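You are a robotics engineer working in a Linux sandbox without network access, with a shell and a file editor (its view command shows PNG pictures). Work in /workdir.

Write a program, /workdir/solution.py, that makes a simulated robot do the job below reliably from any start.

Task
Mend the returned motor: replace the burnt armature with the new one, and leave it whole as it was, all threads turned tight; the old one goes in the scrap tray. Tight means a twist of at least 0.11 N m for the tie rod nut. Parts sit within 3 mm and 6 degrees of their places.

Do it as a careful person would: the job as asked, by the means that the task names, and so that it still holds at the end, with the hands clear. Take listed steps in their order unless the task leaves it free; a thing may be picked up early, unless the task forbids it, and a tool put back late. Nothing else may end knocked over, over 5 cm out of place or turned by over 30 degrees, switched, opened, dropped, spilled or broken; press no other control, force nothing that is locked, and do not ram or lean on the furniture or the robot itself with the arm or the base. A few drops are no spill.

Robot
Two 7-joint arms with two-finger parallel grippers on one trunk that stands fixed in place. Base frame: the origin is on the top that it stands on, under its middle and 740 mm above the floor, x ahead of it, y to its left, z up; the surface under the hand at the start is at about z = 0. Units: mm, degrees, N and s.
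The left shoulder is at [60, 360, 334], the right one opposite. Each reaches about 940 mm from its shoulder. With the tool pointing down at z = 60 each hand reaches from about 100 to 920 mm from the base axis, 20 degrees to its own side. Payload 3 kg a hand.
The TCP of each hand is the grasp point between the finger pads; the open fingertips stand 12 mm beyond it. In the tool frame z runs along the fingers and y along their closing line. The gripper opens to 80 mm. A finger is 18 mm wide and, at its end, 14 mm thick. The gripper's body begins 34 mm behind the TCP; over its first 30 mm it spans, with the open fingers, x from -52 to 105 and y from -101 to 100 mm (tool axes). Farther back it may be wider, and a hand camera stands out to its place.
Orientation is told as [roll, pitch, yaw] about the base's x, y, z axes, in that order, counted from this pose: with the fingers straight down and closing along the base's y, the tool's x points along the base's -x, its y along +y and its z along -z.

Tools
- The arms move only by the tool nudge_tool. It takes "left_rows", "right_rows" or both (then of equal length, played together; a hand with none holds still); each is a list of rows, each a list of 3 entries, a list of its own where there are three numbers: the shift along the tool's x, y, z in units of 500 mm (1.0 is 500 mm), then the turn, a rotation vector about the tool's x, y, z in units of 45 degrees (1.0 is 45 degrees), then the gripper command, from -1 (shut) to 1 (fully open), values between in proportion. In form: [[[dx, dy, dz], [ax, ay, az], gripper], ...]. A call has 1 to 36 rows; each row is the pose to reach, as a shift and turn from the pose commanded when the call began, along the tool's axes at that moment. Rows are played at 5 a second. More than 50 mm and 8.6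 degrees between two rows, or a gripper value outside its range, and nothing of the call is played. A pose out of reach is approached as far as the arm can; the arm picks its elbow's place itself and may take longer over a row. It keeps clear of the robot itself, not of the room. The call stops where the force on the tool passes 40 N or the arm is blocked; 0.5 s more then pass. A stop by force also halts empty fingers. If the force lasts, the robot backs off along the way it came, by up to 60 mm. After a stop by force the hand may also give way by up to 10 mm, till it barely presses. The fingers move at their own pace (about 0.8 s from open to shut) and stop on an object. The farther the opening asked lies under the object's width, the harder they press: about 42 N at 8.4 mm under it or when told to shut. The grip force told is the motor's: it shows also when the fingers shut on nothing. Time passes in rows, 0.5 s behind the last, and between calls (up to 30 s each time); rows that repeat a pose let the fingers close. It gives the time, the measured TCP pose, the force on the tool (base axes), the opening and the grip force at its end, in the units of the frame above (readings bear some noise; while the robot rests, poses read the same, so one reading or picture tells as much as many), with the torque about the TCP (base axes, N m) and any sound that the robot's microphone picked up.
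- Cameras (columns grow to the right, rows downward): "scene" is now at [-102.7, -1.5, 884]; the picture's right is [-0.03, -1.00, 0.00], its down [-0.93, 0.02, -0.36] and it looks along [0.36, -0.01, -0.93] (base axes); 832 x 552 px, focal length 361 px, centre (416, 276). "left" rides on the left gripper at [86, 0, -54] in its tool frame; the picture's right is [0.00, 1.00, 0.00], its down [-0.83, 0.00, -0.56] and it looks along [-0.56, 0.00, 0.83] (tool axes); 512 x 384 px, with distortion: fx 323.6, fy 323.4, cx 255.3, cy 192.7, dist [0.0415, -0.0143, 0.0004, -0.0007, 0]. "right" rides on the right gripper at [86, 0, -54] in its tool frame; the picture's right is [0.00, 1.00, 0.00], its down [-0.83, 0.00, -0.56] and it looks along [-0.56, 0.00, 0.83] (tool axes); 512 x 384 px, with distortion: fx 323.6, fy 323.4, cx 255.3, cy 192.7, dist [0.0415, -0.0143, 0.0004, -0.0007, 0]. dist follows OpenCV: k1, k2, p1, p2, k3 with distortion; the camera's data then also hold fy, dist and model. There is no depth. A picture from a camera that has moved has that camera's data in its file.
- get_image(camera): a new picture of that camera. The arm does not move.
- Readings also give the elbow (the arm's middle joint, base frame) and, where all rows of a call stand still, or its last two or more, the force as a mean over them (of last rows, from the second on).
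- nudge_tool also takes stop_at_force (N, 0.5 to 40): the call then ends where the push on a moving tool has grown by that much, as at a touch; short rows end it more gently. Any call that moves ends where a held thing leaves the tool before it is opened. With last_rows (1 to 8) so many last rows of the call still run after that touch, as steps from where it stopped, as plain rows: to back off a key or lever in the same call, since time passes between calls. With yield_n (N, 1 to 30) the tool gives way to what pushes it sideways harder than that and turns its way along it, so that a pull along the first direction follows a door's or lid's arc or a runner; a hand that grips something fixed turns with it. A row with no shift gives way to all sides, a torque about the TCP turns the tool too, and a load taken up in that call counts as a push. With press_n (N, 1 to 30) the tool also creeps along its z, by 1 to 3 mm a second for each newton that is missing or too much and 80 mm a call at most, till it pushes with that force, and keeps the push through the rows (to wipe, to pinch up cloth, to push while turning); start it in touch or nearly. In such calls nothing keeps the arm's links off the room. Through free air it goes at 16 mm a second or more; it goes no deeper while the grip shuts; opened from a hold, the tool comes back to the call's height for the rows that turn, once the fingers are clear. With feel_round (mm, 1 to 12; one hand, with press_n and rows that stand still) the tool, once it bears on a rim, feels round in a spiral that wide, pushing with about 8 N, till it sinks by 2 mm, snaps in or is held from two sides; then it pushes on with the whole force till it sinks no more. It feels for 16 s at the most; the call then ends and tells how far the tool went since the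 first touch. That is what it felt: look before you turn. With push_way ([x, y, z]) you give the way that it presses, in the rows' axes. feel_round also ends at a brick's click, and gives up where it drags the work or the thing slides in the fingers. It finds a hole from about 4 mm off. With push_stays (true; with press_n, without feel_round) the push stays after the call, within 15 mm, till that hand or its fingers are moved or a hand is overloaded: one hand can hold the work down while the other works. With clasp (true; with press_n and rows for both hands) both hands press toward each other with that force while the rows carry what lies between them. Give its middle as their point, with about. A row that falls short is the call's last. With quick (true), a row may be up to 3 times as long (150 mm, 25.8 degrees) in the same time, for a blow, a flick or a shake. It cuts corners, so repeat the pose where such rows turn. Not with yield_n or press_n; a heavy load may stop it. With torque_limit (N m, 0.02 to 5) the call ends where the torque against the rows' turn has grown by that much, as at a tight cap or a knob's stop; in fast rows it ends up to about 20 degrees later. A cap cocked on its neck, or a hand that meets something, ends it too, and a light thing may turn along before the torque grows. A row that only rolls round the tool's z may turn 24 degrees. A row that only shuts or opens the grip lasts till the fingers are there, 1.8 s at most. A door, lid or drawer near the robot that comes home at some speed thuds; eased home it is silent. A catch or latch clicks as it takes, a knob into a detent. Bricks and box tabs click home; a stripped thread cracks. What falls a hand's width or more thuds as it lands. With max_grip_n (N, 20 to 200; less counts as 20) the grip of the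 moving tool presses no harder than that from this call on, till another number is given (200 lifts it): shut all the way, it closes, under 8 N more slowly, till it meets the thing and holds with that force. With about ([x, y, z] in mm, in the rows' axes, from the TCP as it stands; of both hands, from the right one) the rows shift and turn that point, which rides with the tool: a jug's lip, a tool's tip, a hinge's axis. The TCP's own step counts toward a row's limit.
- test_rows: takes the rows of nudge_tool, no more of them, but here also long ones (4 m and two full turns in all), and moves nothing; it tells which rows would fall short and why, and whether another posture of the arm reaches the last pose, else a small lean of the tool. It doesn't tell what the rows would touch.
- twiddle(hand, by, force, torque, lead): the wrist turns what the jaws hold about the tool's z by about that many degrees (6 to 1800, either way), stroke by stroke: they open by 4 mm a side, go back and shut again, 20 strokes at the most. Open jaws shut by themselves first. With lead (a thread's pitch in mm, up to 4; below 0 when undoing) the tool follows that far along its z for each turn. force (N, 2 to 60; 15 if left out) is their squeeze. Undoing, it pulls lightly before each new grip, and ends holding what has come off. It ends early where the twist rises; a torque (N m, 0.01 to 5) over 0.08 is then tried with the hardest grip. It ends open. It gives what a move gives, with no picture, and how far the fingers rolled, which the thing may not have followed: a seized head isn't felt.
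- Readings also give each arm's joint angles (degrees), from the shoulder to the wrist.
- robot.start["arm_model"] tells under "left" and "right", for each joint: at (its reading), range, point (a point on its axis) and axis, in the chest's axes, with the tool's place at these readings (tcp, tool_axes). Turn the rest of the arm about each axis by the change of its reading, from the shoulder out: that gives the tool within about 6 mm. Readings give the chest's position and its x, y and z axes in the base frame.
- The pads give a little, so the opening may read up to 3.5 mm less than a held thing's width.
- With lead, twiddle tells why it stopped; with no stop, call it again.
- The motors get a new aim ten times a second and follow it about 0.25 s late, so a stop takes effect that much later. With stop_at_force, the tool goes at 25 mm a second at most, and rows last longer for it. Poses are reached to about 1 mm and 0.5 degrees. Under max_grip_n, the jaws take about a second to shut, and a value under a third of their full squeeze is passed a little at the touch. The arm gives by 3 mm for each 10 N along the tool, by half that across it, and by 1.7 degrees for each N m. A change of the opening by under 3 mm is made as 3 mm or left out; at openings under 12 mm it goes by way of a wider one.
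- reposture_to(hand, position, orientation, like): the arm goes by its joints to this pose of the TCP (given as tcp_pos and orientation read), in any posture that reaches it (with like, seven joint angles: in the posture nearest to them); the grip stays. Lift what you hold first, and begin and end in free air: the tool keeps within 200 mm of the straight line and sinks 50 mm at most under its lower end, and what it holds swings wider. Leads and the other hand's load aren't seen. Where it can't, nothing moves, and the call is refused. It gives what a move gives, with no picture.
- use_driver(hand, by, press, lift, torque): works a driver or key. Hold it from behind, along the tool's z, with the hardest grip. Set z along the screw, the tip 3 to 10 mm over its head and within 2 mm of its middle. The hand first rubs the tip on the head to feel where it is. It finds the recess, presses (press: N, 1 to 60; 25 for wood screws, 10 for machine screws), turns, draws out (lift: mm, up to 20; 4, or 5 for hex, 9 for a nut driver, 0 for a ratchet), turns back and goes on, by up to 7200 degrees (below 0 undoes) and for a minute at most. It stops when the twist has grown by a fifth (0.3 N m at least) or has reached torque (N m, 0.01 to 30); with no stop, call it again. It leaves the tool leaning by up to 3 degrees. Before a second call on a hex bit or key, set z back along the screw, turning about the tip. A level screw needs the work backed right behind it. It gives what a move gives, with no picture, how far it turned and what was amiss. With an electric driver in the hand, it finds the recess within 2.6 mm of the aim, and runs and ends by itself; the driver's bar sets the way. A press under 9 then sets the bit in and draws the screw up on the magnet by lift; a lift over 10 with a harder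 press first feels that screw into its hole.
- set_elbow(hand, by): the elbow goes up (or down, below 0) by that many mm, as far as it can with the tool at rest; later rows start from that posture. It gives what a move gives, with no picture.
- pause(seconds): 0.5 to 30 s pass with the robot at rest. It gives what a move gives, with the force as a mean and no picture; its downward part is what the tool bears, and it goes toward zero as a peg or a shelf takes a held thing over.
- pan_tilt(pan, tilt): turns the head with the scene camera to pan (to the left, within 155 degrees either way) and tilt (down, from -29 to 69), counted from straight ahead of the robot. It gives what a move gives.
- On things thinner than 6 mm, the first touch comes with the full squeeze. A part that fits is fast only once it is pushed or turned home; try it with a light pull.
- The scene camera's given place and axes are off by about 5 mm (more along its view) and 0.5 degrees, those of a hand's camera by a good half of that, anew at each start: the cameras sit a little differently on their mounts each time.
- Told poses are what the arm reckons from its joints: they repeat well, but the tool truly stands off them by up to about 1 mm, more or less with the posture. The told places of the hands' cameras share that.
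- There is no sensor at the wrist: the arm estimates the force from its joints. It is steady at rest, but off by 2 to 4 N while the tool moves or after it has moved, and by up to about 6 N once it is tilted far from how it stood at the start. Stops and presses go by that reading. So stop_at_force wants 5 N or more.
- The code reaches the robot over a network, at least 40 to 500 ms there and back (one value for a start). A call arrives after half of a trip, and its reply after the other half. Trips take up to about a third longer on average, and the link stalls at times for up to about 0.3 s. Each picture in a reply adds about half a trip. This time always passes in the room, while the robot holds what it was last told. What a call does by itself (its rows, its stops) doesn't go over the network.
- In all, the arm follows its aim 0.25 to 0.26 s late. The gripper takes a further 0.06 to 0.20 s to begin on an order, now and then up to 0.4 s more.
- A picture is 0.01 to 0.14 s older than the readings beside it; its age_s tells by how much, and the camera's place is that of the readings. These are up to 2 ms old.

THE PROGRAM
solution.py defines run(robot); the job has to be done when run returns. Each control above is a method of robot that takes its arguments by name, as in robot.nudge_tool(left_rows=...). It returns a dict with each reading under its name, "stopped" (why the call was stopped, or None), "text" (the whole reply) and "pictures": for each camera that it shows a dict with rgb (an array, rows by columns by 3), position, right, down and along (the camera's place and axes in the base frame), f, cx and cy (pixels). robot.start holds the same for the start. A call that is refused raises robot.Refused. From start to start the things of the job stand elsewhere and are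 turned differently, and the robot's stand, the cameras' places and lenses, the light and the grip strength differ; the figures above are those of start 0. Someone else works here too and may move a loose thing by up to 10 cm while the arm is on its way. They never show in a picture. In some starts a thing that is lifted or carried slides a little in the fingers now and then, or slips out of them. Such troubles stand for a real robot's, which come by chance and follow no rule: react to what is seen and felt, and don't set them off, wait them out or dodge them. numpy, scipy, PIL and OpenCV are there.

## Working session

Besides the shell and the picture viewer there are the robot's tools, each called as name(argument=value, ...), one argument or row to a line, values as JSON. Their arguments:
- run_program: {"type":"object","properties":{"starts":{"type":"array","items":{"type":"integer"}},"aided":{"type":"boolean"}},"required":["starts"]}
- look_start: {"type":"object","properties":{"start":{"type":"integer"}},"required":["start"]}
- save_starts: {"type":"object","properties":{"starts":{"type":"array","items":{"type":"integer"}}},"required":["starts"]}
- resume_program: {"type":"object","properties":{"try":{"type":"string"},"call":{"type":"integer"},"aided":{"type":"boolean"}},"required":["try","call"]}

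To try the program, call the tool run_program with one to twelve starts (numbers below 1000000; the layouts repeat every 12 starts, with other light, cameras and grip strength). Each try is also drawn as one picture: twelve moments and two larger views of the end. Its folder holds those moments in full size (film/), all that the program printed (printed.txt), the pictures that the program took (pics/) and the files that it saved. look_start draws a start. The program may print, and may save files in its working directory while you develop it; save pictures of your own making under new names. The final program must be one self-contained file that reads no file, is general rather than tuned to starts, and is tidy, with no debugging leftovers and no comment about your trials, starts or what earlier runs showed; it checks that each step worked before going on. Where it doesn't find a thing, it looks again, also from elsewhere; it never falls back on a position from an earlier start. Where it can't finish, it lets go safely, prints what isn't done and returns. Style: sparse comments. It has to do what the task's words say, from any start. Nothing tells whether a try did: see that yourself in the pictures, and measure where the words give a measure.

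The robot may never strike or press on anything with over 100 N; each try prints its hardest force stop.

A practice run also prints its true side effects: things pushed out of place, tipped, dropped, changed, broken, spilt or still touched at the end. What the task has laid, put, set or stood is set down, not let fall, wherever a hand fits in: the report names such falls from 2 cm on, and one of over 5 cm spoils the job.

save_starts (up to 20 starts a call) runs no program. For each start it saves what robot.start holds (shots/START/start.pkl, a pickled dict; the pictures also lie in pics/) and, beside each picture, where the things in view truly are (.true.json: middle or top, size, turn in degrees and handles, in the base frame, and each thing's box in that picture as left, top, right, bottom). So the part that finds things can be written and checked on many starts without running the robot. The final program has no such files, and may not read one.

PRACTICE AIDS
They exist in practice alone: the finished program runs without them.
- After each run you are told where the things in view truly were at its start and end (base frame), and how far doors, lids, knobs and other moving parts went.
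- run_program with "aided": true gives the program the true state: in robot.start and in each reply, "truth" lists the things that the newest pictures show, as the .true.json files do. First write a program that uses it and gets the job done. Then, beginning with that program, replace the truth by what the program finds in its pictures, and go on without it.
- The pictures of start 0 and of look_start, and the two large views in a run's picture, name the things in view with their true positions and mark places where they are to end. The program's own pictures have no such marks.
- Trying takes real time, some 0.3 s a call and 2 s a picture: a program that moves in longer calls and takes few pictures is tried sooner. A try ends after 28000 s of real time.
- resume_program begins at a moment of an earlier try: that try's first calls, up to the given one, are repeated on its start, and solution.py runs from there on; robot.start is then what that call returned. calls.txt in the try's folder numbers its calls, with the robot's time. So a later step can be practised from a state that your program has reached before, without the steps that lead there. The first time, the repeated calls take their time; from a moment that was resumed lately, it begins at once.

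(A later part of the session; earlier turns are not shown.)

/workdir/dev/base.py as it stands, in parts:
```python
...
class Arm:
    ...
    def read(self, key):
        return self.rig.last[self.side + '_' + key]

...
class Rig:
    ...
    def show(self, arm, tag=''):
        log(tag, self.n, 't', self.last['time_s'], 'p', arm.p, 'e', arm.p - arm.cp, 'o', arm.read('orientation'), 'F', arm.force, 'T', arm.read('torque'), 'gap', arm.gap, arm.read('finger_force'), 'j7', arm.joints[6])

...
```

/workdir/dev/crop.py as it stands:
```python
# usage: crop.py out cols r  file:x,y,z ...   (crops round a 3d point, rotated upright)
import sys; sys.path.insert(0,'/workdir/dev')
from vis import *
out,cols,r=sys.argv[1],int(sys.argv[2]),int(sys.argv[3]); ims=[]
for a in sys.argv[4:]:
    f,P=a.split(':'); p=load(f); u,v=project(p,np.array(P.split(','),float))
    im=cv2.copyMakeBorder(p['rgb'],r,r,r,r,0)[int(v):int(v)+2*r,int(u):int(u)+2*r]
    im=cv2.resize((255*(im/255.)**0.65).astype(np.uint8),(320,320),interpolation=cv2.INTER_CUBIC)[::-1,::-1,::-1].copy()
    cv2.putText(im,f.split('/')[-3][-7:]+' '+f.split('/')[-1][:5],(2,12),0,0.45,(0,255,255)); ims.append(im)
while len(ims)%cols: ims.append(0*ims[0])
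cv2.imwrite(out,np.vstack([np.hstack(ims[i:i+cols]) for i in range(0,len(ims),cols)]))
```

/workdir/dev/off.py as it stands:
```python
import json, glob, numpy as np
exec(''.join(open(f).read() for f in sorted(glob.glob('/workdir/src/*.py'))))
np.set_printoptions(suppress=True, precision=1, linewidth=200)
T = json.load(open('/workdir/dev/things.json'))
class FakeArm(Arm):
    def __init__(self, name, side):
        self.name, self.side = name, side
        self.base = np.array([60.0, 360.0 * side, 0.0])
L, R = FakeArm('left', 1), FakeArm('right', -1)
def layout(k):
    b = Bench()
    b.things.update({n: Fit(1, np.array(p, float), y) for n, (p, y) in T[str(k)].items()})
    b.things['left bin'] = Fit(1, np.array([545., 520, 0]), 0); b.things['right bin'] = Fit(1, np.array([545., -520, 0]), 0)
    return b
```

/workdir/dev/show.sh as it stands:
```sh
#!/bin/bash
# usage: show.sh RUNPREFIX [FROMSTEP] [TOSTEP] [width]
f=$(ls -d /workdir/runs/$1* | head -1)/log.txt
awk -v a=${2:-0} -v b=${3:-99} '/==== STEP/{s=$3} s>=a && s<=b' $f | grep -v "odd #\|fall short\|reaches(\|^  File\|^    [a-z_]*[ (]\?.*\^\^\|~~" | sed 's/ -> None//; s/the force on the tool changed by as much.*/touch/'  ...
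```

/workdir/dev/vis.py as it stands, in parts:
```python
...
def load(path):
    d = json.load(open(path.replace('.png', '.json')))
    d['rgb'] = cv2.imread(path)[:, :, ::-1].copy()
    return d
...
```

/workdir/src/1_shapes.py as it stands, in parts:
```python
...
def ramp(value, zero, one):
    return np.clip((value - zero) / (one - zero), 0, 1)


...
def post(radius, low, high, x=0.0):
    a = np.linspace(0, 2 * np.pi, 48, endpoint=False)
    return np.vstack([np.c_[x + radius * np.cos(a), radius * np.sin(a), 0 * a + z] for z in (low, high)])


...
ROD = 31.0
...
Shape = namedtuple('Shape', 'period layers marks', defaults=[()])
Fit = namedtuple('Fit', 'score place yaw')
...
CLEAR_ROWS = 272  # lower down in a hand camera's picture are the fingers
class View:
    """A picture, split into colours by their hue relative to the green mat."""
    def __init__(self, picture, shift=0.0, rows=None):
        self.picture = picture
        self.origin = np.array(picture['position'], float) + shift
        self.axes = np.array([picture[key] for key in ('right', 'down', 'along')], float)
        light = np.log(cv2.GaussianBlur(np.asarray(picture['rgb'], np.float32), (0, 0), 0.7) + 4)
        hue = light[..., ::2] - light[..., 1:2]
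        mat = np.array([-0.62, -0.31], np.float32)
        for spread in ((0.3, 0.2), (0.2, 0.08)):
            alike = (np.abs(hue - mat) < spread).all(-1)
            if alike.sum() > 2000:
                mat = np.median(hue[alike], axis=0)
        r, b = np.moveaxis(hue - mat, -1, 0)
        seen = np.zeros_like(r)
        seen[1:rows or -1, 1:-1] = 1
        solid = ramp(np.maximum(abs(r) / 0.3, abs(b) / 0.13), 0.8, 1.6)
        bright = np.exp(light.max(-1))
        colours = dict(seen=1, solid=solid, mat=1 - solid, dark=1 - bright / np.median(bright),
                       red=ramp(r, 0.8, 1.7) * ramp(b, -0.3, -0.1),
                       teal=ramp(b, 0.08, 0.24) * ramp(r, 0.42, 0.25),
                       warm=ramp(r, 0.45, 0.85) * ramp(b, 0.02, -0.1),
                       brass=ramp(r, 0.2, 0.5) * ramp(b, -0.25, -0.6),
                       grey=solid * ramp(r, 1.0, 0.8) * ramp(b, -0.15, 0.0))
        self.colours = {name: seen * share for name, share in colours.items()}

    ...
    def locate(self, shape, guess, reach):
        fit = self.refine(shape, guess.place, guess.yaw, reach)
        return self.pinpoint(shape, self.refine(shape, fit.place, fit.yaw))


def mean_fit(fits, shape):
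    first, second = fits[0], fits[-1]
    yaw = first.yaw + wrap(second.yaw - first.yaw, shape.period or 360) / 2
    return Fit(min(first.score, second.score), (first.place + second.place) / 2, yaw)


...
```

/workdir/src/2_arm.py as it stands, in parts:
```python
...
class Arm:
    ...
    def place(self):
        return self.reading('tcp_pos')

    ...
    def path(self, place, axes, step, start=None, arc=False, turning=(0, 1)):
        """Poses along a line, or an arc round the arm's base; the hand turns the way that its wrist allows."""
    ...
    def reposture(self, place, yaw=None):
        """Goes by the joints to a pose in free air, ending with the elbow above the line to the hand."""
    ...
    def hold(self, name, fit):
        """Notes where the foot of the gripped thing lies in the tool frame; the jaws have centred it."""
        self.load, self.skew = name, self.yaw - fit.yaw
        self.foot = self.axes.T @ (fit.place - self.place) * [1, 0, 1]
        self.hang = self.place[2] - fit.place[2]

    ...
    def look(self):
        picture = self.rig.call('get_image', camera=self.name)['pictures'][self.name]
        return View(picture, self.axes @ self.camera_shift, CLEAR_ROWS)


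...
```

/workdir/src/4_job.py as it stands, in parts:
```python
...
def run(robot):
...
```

```bash
cd /workdir; cat > dev/brief.sh <<'EOF'
#!/bin/bash
# usage: brief.sh RUNPREFIX [FROM] [TO] [width]
/workdir/dev/show.sh $1 ${2:-0} ${3:-99} 900 | grep -v "reposture(\[\|locate(\|\.look()\|truth \(scrap\|burnt\)\|> measure\|> find\|> confirm\|> take\|best_grasp\|\.hold(\|> fetch\|STOP.*touch\|> spot_for\|> set_down\|> grip_at\|> present\|> withdraw" | sed 's/ypr\[[^]]*\] e\[[^]]*\]//; s/ j\[.*//; s/  */ /g' | cut -c1-${4:-150}
EOF
chmod +x dev/brief.sh; dev/brief.sh 031 | head -120
```

```text
 ==== STEP 15 fit the bearing after call 445 t 983.9
 > fit(bearing)
 truth motor housing [209.0, 50.0, 76.0] yaw -90.0 tilt 0
 truth new armature [209.0, 50.0, 64.0] yaw 164.0 tilt 0
 truth brush ring [209.0, 50.0, 82.0] yaw -90.0 tilt 0
 truth brass spacer [209.0, 50.0, 98.0] yaw -91.0 tilt 0
 truth rear bearing [317.0, -271.0, 4.0] yaw 120.0 tilt 0
 truth end shield [173.0, -102.0, 14.0] yaw -60.0 tilt 0
 truth tie rod nut [304.0, -31.0, 7.0] yaw -32.0 tilt 0
 truth tie rod nut [341.0, -199.0, 7.0] yaw -33.0 tilt 0
 < measure -> Fit(0.76 [209.09 50.8 0. ] -89.9) 
 < measure -> Fit(0.63 [ 316.26 -270.57 0. ] 120.0) 
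 L.feel([ 316.26 -270.57 13.5 ]) -> False | #467 t1019 p[ 316.3 -271. 13.7] F[0.6 4.2 0.9] T0.08 gap 35.1/0
 L.close_on(19) | #468 t1020 p[ 316.3 -270.9 13.7] F[0.4 4. 1.2] T0.11 gap 17.1/39
 > lower_onto([209.09 50.8 0. ] -89.92 115 112)
 L.settle([209.09 50.8 117. ] ypr[-89.9 0. 0. ] [ 0.28 0. 13.7 ]) | #477 t1037 p[209.1 50.5 130.6] F[0.7 3.1 1.2] T0.10 gap 17.1/39
 L.feel([209.38 50.97 122.7 ] 6 1.50) -> True | #478 t1039 p[209.2 50.1 126.1] F[0. 2.8 1.8] T0.11 gap 17.1/38
 L.feel([209.2 50.1 113.7] 25 1) -> False | #479 t1042 p[210.3 48.3 120.4] F[ 1.2 3.9 19. ] T0.07 gap 17.1/39
 L.release(31) | #480 t1044 p[210.3 48.3 120.2] F[0.8 3.3 1.1] T0.15 gap 31.0/0
 > press_bearing()
 L.feel([209.16 50.47 110. ] 30 1) -> True | #483 t1053 p[209.8 49.3 121.2] F[-0.4 1.7 3.8] T0.18 gap 8.4/0
 ==== STEP 16 fit the shield after call 484 t 1054.3
 > fit(shield)
 truth motor housing [210.0, 50.0, 76.0] yaw -90.0 tilt 0
 truth brass spacer [210.0, 49.0, 98.0] yaw -91.0 tilt 0
 truth rear bearing [209.0, 49.0, 105.0] yaw 90.0 tilt 1
 < measure -> Fit(0.77 [209.04 50.26 0. ] -89.9) 
 < measure -> Fit(0.92 [ 172.47 -101.97 0. ] 300.2) 
 L.feel([ 172.47 -101.97 22. ]) -> False | #506 t1090 p[ 172.6 -101.8 22.7] F[-0.4 2.7 0.5] T0.11 gap 61.2/0
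 L.close_on(45) | #507 t1092 p[ 172.4 -101.7 22.7] F[-0.6 2.9 0.7] T0.11 gap 44.4/39
 > lower_onto([209.04 50.26 0. ] -89.99 115 88)
 L.settle([209.04 50.26 117. ] ypr[-90. 0. 0.] [-0.27 -0. 22.7 ]) | #513 t1103 p[209.2 50.4 139.8] F[1. 1.6 1. ] T0.16 gap 44.4/39
 L.feel([208.66 50.89 107.7 ] 6 1.50) -> True | #514 t1108 p[208.8 50.6 110.8] F[0.4 2.6 0.4] T0.05 gap 44.4/39
 L.release(57) | #515 t1109 p[208.8 50.6 110.7] F[0.5 2.7 0.3] T0.05 gap 57.4/0
 ==== STEP 17 fit the second nut after call 516 t 1111.3
 > fit(second nut)
 truth end shield [209.0, 50.0, 102.0] yaw -90.0 tilt 0
 !! measure_rods() the tie rods are not in sight 
 !! fit(second nut) the tie rods are not in sight 
 > recover()
 ==== STEP 17 fit the second nut after call 522 t 1120.6
 > fit(second nut)
 !! measure_rods() the tie rods are not in sight 
 !! fit(second nut) the tie rods are not in sight 
 > recover()
 ==== STEP 17 fit the second nut after call 528 t 1128.2
 > fit(second nut)
 !! measure_rods() the tie rods are not in sight 
 !! fit(second nut) the tie rods are not in sight 
 ==== CRASH Traceback (most recent call last):
 _run(robot)
 step()
 return step()
 *[(f'fit the {name}', lambda name=name: self.fit(name))
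 r = f(self, *a, **k)
 self.measure_rods()
 r = f(self, *a, **k)
 raise Mishap('the tie rods are not in sight')
<run_path>.Mishap: the tie rods are not in sight
```

```bash
cd /workdir && grep -n "L.look" runs/030_start7/log.txt runs/031_start7/log.txt | grep "p\[2[01][0-9.]* *[45][0-9.]* 17" | sed 's/.*runs.\(0[0-9]*\).*#\([0-9]*\) .*ypr\[ *\([-0-9.]*\).*/\1 \2 \3/' | tr '\n' ';'; echo; python - <<'EOF'
import glob,json,subprocess
fs=[]
for r in ('030_start7','031_start7'):
    for f in sorted(glob.glob(f'/workdir/runs/{r}/pics/*_left.json')):
        p=json.load(open(f))['position']
        if abs(p[2]-231)<4 and abs(((p[0]-209)**2+(p[1]-50)**2)**.5-86)<4: fs.append(f[:-4]+'png')
print([f.split('/')[-1][:3] for f in fs])
sel=[f for f in fs if '030' in f][:8]+[f for f in fs if '031' in f][2:6]
subprocess.run(['python','dev/crop.py','/tmp/s.png','4','115']+[f+':209,50,105' for f in sel])
EOF
```

```text
030 295 160.4;030 298 -19.2;030 355 -19.2;030 358 160.8;030 383 -19.5;030 386 160.3;030 417 -19.3;030 420 160.4;030 451 160.5;031 448 -19.2;031 451 160.7;031 487 -19.;031 490 160.7;031 519 -19.5;031 522 160.5;031 525 160.7;031 528 -19.3;031 531 -19.3;031 534 160.5;
['342', '345', '405', '409', '435', '438', '470', '473', '502', '505', '503', '506', '543', '547', '576', '580', '583', '586', '589', '592', '593']
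```

View /tmp/s.png

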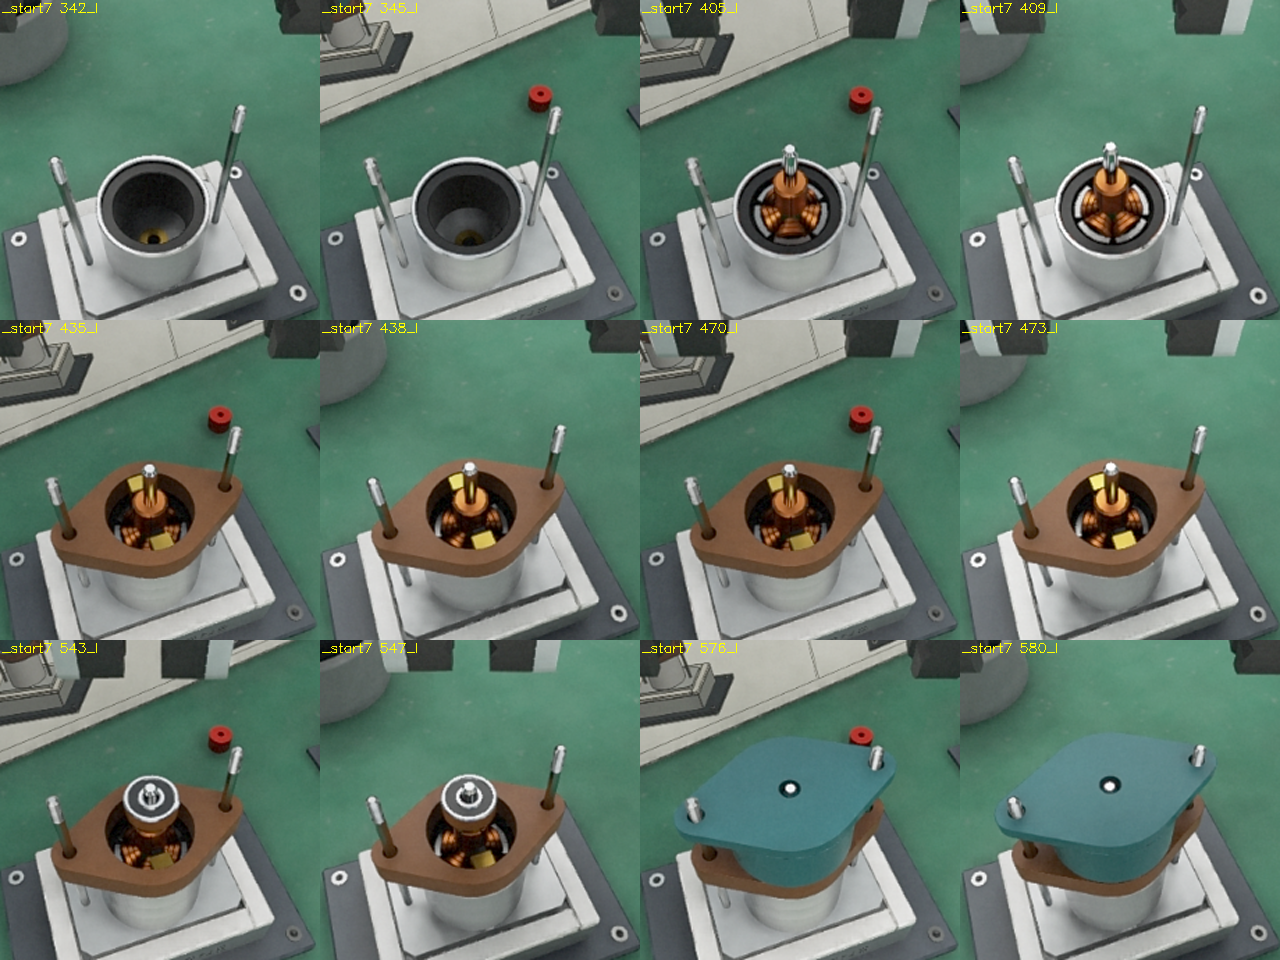

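```bash
cd /workdir && cat dev/vis.py | head -30; python - <<'EOF'
p='src/1_shapes.py'; s=open(p).read()
s=s.replace('''                       grey=solid * ramp(r, 1.0, 0.8) * ramp(b, -0.15, 0.0))''','''                       steel=ramp(r, 0.2, 0.5) * ramp(r, 1.0, 0.8) * ramp(b, -0.1, 0.1),
                       grey=solid * ramp(r, 1.0, 0.8) * ramp(b, -0.15, 0.0))''')
open(p,'w').write(s)
EOF
cat > /tmp/rods.py <<'EOF'
import sys; sys.path.insert(0,'/workdir/dev')
from off import *
from vis import load
import pickle
def mk(c,lo): return Shape(180, [(c, [post(2, lo, 122, x) for x in (-ROD, ROD)])], [(c, post(2, lo, 122, x)) for x in (-ROD, ROD)])
np.set_printoptions(precision=2)
for r,y in (('030_start7',50),('031_start7',50),('030_start2',-150),('028_start0',0)):
    st=pickle.load(open(f'/workdir/runs/{r}/states.pkl','rb')); cs=pickle.loads(st[max(st)])['arms'][0]['camera_shift']
    vs=[]
    for f in sorted(glob.glob(f'/workdir/runs/{r}/pics/*_left.json')):
        p=json.load(open(f))
        if abs(p['position'][2]-231)<4 and abs(np.hypot(p['position'][0]-210,p['position'][1]-y)-86)<4:
            pic=load(f[:-4]+'png'); ax=np.array([pic[k] for k in ('right','down','along')]).T@np.linalg.inv(np.array([[0,1,0],[-.83,0,-.56],[-.56,0,.83]]).T)
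            vs.append((f.split('/')[-1][:3],View(pic,ax@cs,CLEAR_ROWS)))
    for (n,a),(m,b) in list(zip(vs[::2],vs[1::2]))[:5]:
        out=[]
        for c,lo in (('solid',110),('steel',116)):
            S=mk(c,lo); fa,fb=[v.locate(S,Fit(1,np.array([210.,y,0]),-90),8) for v in (a,b)]
            m_=mean_fit([fa,fb],S); out.append('%.2f %.2f %s %.1f d%s %.1f'%(fa.score,fb.score,m_.place[:2],m_.yaw,(fa.place-fb.place)[:2],fa.yaw-fb.yaw))
        print(r,n,' | '.join(out))
EOF
python /tmp/rods.py
```

```text
import numpy as np, cv2, json
def load(path):
    d = json.load(open(path.replace('.png', '.json')))
    d['rgb'] = cv2.imread(path)[:, :, ::-1].copy()
    return d
def project(pic, P):
    A = np.array([pic['right'], pic['down'], pic['along']], float)
    c = (np.asarray(P, float) - pic['position']) @ A.T
    x, y = c[..., 0] / c[..., 2], c[..., 1] / c[..., 2]
    k1, k2, p1, p2, k3 = pic.get('dist', [0] * 5)
    r2 = x * x + y * y; s = 1 + k1 * r2 + k2 * r2 * r2
    xd = x * s + 2 * p1 * x * y + p2 * (r2 + 2 * x * x); yd = y * s + p1 * (r2 + 2 * y * y) + 2 * p2 * x * y
    return np.stack([pic['f'] * xd + pic['cx'], pic.get('fy', pic['f']) * yd + pic['cy']], -1)
def ortho(pic, o, u, v, ru, rv, res, grid=5):
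    U, V = np.meshgrid(np.arange(-ru, ru, res), np.arange(-rv, rv, res))
    P = np.array(o, float) + U[..., None] * np.array(u, float) + V[..., None] * np.array(v, float)
    m = project(pic, P).astype(np.float32)
    im = cv2.remap(pic['rgb'], m[..., 0], m[..., 1], cv2.INTER_CUBIC)
    im = (255 * (im / 255.) ** 0.7).astype(np.uint8)
    if grid:
        for a in np.arange(-(ru // grid) * grid, ru, grid):
            for b in np.arange(-(rv // grid) * grid, rv, grid):
                cv2.circle(im, (int((a + ru) / res), int((b + rv) / res)), 2 if (a == 0 or b == 0) else 1, (255, 255, 0) if a % 10 == 0 and b % 10 == 0 else (0, 200, 255), -1)
    return im
030_start7 342 0.81 0.78 [209.03  50.79] -89.8 d[0.39 0.16] 0.6 | 0.81 0.81 [209.72  50.33] -91.0 d[ 2.4  -1.07] -1.9
030_start7 405 0.77 0.81 [208.81  50.58] -90.1 d[-1.04  0.24] -0.3 | 0.82 0.81 [208.91  50.55] -90.2 d[-1.81  0.53] 0.0
030_start7 435 0.75 0.78 [209.11  50.57] -89.8 d[-0.85  0.11] -0.3 | 0.82 0.82 [209.17  50.56] -90.0 d[-1.56  0.47] -0.3
030_start7 470 0.74 0.80 [209.03  50.56] -90.0 d[-0.83 -0.03] -0.3 | 0.82 0.82 [209.14  50.55] -90.1 d[-1.47  0.35] -0.2
030_start7 502 0.76 0.79 [209.14  50.75] -90.0 d[-0.4   0.46] -0.2 | 0.84 0.82 [209.23  50.75] -90.1 d[-1.02  0.8 ] -0.0
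031_start7 503 0.77 0.79 [209.09  50.83] -89.9 d[-0.77  0.32] -0.3 | 0.84 0.82 [209.14  50.81] -90.1 d[-1.4   0.73] -0.0
031_start7 543 0.77 0.80 [209.07  50.24] -89.8 d[-0.62  0.14] -0.5 | 0.82 0.82 [208.49  50.61] -91.3 d[-2.58  1.33] -2.7
031_start7 576 0.37 0.38 [208.27  50.4 ] -94.1 d[-10.17   5.29] -0.1 | 0.91 0.89 [208.83  50.36] -89.9 d[-1.67  0.7 ] 0.0
031_start7 583 0.37 0.37 [208.36  50.4 ] -94.1 d[10.23 -5.25] -0.1 | 0.89 0.90 [208.86  50.36] -90.0 d[ 1.68 -0.59] 0.1
031_start7 589 0.38 0.38 [208.42  50.53] -94.1 d[-10.06   5.05] -0.1 | 0.90 0.88 [208.98  50.44] -90.0 d[-1.77  0.37] -0.1
030_start2 343 0.84 0.90 [ 210.98 -149.97] -88.9 d[0.38 0.24] 0.0 | 0.83 0.89 [ 211.12 -150.09] -89.0 d[ 1.1  -0.36] -0.1
030_start2 475 0.89 0.85 [ 211.2  -149.69] -89.0 d[-0.53 -0.35] 0.1 | 0.89 0.86 [ 211.24 -149.72] -89.0 d[-1.2   0.08] -0.2
030_start2 526 0.85 0.80 [ 211.86 -149.38] -89.9 d[-0.49  0.08] 0.1 | 0.89 0.85 [ 211.26 -148.79] -91.2 d[-2.5  1.8] -2.5
030_start2 582 0.84 0.81 [ 211.75 -149.39] -89.8 d[-0.71  0.15] -0.2 | 0.89 0.85 [ 211.16 -148.83] -91.1 d[-2.7   1.94] -2.7
028_start0 395 0.82 0.77 [211.65  -0.25] -89.7 d[-1.    0.43] 0.2 | 0.85 0.78 [211.59  -0.19] -89.7 d[-1.79  0.84] 0.0
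```

```bash
cd /workdir && wc -l src/*.py
```

```text
  229 src/1_shapes.py
  246 src/2_arm.py
  183 src/3_bench.py
  463 src/4_job.py
 1121 total
```

```bash
cd /workdir && cat src/1_shapes.py
```

```text
"""Replaces the armature of the returned motor.

The left hand strips and rebuilds the motor. The right hand holds the old armature while its
bearing is pulled, lays it in the tray, and holds the new one upright for the left hand to take.
Units are mm, degrees and N, in the base frame.
"""
from collections import namedtuple
from itertools import chain

import cv2
import numpy as np
from scipy.spatial.transform import Rotation

UP = np.array([0.0, 0.0, 1.0])
DOWN_AXES = np.diag([-1.0, 1.0, -1.0])


def turn(yaw):
    return Rotation.from_euler('z', yaw, degrees=True).as_matrix()


def frame(yaw, pitch=0.0, roll=0.0):
    """Tool axes: fingers down, then pitched about their closing line, rolled and turned."""
    return Rotation.from_euler('ZXY', [yaw, roll, pitch], degrees=True).as_matrix() @ DOWN_AXES


def along(yaw):
    return turn(yaw)[:, 0]


def direction(vector):
    return np.degrees(np.arctan2(vector[1], vector[0]))


def wrap(angle, period=360.0):
    return (angle + period / 2) % period - period / 2


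def level(point, z):
    return np.array([point[0], point[1], z], float)


def apart(a, b):
    return np.hypot(a[0] - b[0], a[1] - b[1])


def ramp(value, zero, one):
    return np.clip((value - zero) / (one - zero), 0, 1)


# Shapes: convex pieces under the colour they show, with the long side along x and the foot at z = 0.

def post(radius, low, high, x=0.0):
    a = np.linspace(0, 2 * np.pi, 48, endpoint=False)
    return np.vstack([np.c_[x + radius * np.cos(a), radius * np.sin(a), 0 * a + z] for z in (low, high)])


def flange(radius, low, high):
    return np.vstack([post(radius, low, high), post(6, low, high, -ROD), post(6, low, high, ROD)])


def roller(radius, start, end):
    return post(radius, start, end)[:, ::-1] + CORE_RADIUS * UP


def block(length, width, high):
    return np.array([[x * length / 2, y * width / 2, z] for x in (-1, 1) for y in (-1, 1) for z in (0, high)])


ROD = 31.0
CORE_RADIUS = 15.0

# Marks are small round features, such as holes, that give the place more exactly than an outline.
Shape = namedtuple('Shape', 'period layers marks', defaults=[()])
Fit = namedtuple('Fit', 'score place yaw')


def coloured(period, colour, pieces, marks=()):
    return Shape(period, [('solid', pieces), (colour, pieces)], marks)


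def holes(radius, z, *offsets):
    return [('dark', post(radius, z, z, x)) for x in offsets]


NUT = coloured(0, 'red', [post(7.2, 0, 14)], holes(1.9, 14, 0))
SPACER = coloured(0, 'brass', [post(6, 0, 8)], holes(2.6, 8, 0))
BEARING = coloured(0, 'grey', [post(9.5, 0, 7)], holes(2.5, 7, 0))
RING = coloured(180, 'warm', [flange(22, 0, 12)], holes(2.8, 12, -ROD, ROD))
SHIELD = coloured(180, 'teal', [flange(22.5, 23, 27), post(22, 0, 27)], holes(2.8, 27, -ROD, ROD))
ARMATURE = Shape(360, [
    ('solid', [roller(2.5, -45, 55.7), roller(12, -17, 17.5), roller(15, -12.5, 12.5), roller(6.3, 17, 35.5)]),
    ('warm', [roller(6.3, 19.5, 35.5)])])
MOTOR = Shape(180, [('red', [post(7, 115, 129, -ROD), post(7, 115, 129, ROD)]),
                    ('teal', [flange(22.5, 111, 115), post(22, 88, 115)])], holes(1.9, 129, -ROD, ROD))
RODS = Shape(180, [('solid', [post(2, 110, 122, x) for x in (-ROD, ROD)])],
             [('solid', post(2, 110, 122, x)) for x in (-ROD, ROD)])
STAND = coloured(180, 'grey', [block(104, 40, 35), block(148, 22, 4)])
TRAY = coloured(180, 'red', [block(170, 120, 30)])
BIN = Shape(180, [('solid', [block(160, 140, 70)])])
LEAFLET = Shape(360, [('solid', [np.array([[x, y, z] for y in (-210, 210) for x, z in ((0, 0), (42, 60), (90, 0))])])])

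SEEN = 0.3
CLEAR_ROWS = 272  # lower down in a hand camera's picture are the fingers


class View:
    """A picture, split into colours by their hue relative to the green mat."""

    def __init__(self, picture, shift=0.0, rows=None):
        self.picture = picture
        self.origin = np.array(picture['position'], float) + shift
        self.axes = np.array([picture[key] for key in ('right', 'down', 'along')], float)
        light = np.log(cv2.GaussianBlur(np.asarray(picture['rgb'], np.float32), (0, 0), 0.7) + 4)
        hue = light[..., ::2] - light[..., 1:2]
        mat = np.array([-0.62, -0.31], np.float32)
        for spread in ((0.3, 0.2), (0.2, 0.08)):
            alike = (np.abs(hue - mat) < spread).all(-1)
            if alike.sum() > 2000:
                mat = np.median(hue[alike], axis=0)
        r, b = np.moveaxis(hue - mat, -1, 0)
        seen = np.zeros_like(r)
        seen[1:rows or -1, 1:-1] = 1
        solid = ramp(np.maximum(abs(r) / 0.3, abs(b) / 0.13), 0.8, 1.6)
        bright = np.exp(light.max(-1))
        colours = dict(seen=1, solid=solid, mat=1 - solid, dark=1 - bright / np.median(bright),
                       red=ramp(r, 0.8, 1.7) * ramp(b, -0.3, -0.1),
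                       teal=ramp(b, 0.08, 0.24) * ramp(r, 0.42, 0.25),
                       warm=ramp(r, 0.45, 0.85) * ramp(b, 0.02, -0.1),
                       brass=ramp(r, 0.2, 0.5) * ramp(b, -0.25, -0.6),
                       steel=ramp(r, 0.2, 0.5) * ramp(r, 1.0, 0.8) * ramp(b, -0.1, 0.1),
                       grey=solid * ramp(r, 1.0, 0.8) * ramp(b, -0.15, 0.0))
        self.colours = {name: seen * share for name, share in colours.items()}

    def project(self, points):
        x, y, depth = np.moveaxis((points - self.origin) @ self.axes.T, -1, 0)
        x, y = x / np.maximum(depth, 1), y / np.maximum(depth, 1)
        k1, k2, p1, p2, _ = self.picture.get('dist', [0] * 5)
        r2 = np.minimum(x * x + y * y, 2)
        scale = 1 + k1 * r2 + k2 * r2 * r2
        u = x * scale + 2 * p1 * x * y + p2 * (r2 + 2 * x * x)
        v = y * scale + 2 * p2 * x * y + p1 * (r2 + 2 * y * y)
        f = self.picture['f']
        return (np.float32(f * u + self.picture['cx']), np.float32(self.picture.get('fy', f) * v + self.picture['cy']))

    def sample(self, colour, points):
        return cv2.remap(self.colours[colour], *self.project(points), cv2.INTER_LINEAR)

    def cast(self, points, z):
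        """Where the points appear to lie on the level z."""
        rays = points - self.origin
        return self.origin + rays * (z - self.origin[2]) / rays[:, 2:]

    def match(self, shape, place, yaws, reach, cell, blur, possible=None):
        """Slides the shape's outlines over a plan of the picture; a perfect fit scores 1."""
        corners = np.vstack([piece for _, pieces in shape.layers for piece in pieces])
        z = place[2] + corners[:, 2].mean()
        outlines = [[[(self.cast(piece @ turn(yaw).T + place, z) - place)[:, :2] / cell for piece in pieces]
                     for _, pieces in shape.layers] for yaw in yaws]
        half = int(max(abs(piece).max() for o in outlines for pieces in o for piece in pieces) + 4 * blur / cell) + 2
        slide = int(reach / cell) + 1
        steps = np.arange(-half - slide, half + slide + 1) * cell
        plane = np.stack([*np.meshgrid(steps + place[0], steps + place[1]), np.full((len(steps),) * 2, z)], -1)
        plans = [self.sample(colour, plane) for colour, _ in shape.layers]
        scores = np.ones((len(yaws), 2 * slide + 1, 2 * slide + 1), np.float32)
        for score, outline in zip(scores, outlines):
            for plan, pieces in zip(plans, outline):
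                mask = np.zeros((2 * half + 1,) * 2, np.uint8)
                for piece in pieces:
                    cv2.fillConvexPoly(mask, cv2.convexHull(np.int32(np.round((piece + half) * 16))), 1, shift=4)
                mask = np.float32(mask)
                kernel = -cv2.Laplacian(cv2.GaussianBlur(mask, (0, 0), blur / cell), -1)
                fit = cv2.matchTemplate(plan, kernel / (kernel * mask).sum(), cv2.TM_CCORR)
                score *= np.maximum(fit, 1e-3) ** (1 / len(plans))
        if possible:
            scores *= possible(plane[half:-half, half:-half])
        k, v, u = np.unravel_index(scores.argmax(), scores.shape)
        shift = np.array([summit(scores[k, v]) - slide, summit(scores[k, :, u]) - slide, 0]) * cell
        yaw = np.interp(summit(scores.max((1, 2))), np.arange(len(yaws)), yaws)
        return Fit(float(scores[k, v, u]), place + shift, yaw)

    def pixel(self, place):
        return np.linalg.norm(place - self.origin) / self.picture['f']

    def search(self, shape, place, reach, possible=None):
        """Looks for the shape, turned any way, within reach of a place."""
        cell = max(1.0, self.pixel(place))
        fit = self.match(shape, place, np.arange(0, shape.period or 1, 8.0), reach, cell, 2 * cell, possible)
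        return self.refine(shape, fit.place, fit.yaw, 6 * cell)

    def refine(self, shape, place, yaw, reach=6.0):
        pixel = self.pixel(place + shape.layers[0][1][0][:, 2].max() * UP)
        yaws = yaw + (np.arange(-8, 9, 2.0) if shape.period else np.zeros(1))
        return self.match(shape, np.array(place, float), yaws, reach, pixel, 3 * pixel)

    def pinpoint(self, shape, fit):
        """Corrects the fit of an outline by the shape's marks."""
        spots = []
        for colour, piece in shape.marks:
            spot = turn(fit.yaw) @ piece.mean(0)
            pixel = self.pixel(fit.place + spot)
            mark = Shape(0, [(colour, [piece - level(piece.mean(0), 0)])])
            start = fit.place + level(spot, 0)
            found = self.match(mark, start, [0.0], 3.0, pixel / 3, 1.5 * pixel)
            if found.score < 0.12:
                return fit
            spots.append(found.place)
        if not spots:
            return fit
        line = spots[-1] - spots[0]
        return Fit(fit.score, np.mean(spots, 0), fit.yaw + (line.any() and wrap(direction(line) - fit.yaw, 180)))

    def locate(self, shape, guess, reach):
        fit = self.refine(shape, guess.place, guess.yaw, reach)
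        return self.pinpoint(shape, self.refine(shape, fit.place, fit.yaw))


def mean_fit(fits, shape):
    first, second = fits[0], fits[-1]
    yaw = first.yaw + wrap(second.yaw - first.yaw, shape.period or 360) / 2
    return Fit(min(first.score, second.score), (first.place + second.place) / 2, yaw)


def summit(values):
    i = int(np.argmax(values))
    if not 0 < i < len(values) - 1:
        return i
    before, top, after = values[i - 1:i + 2]
    return i + 0.5 * (after - before) / max(2 * top - before - after, 1e-9)
```

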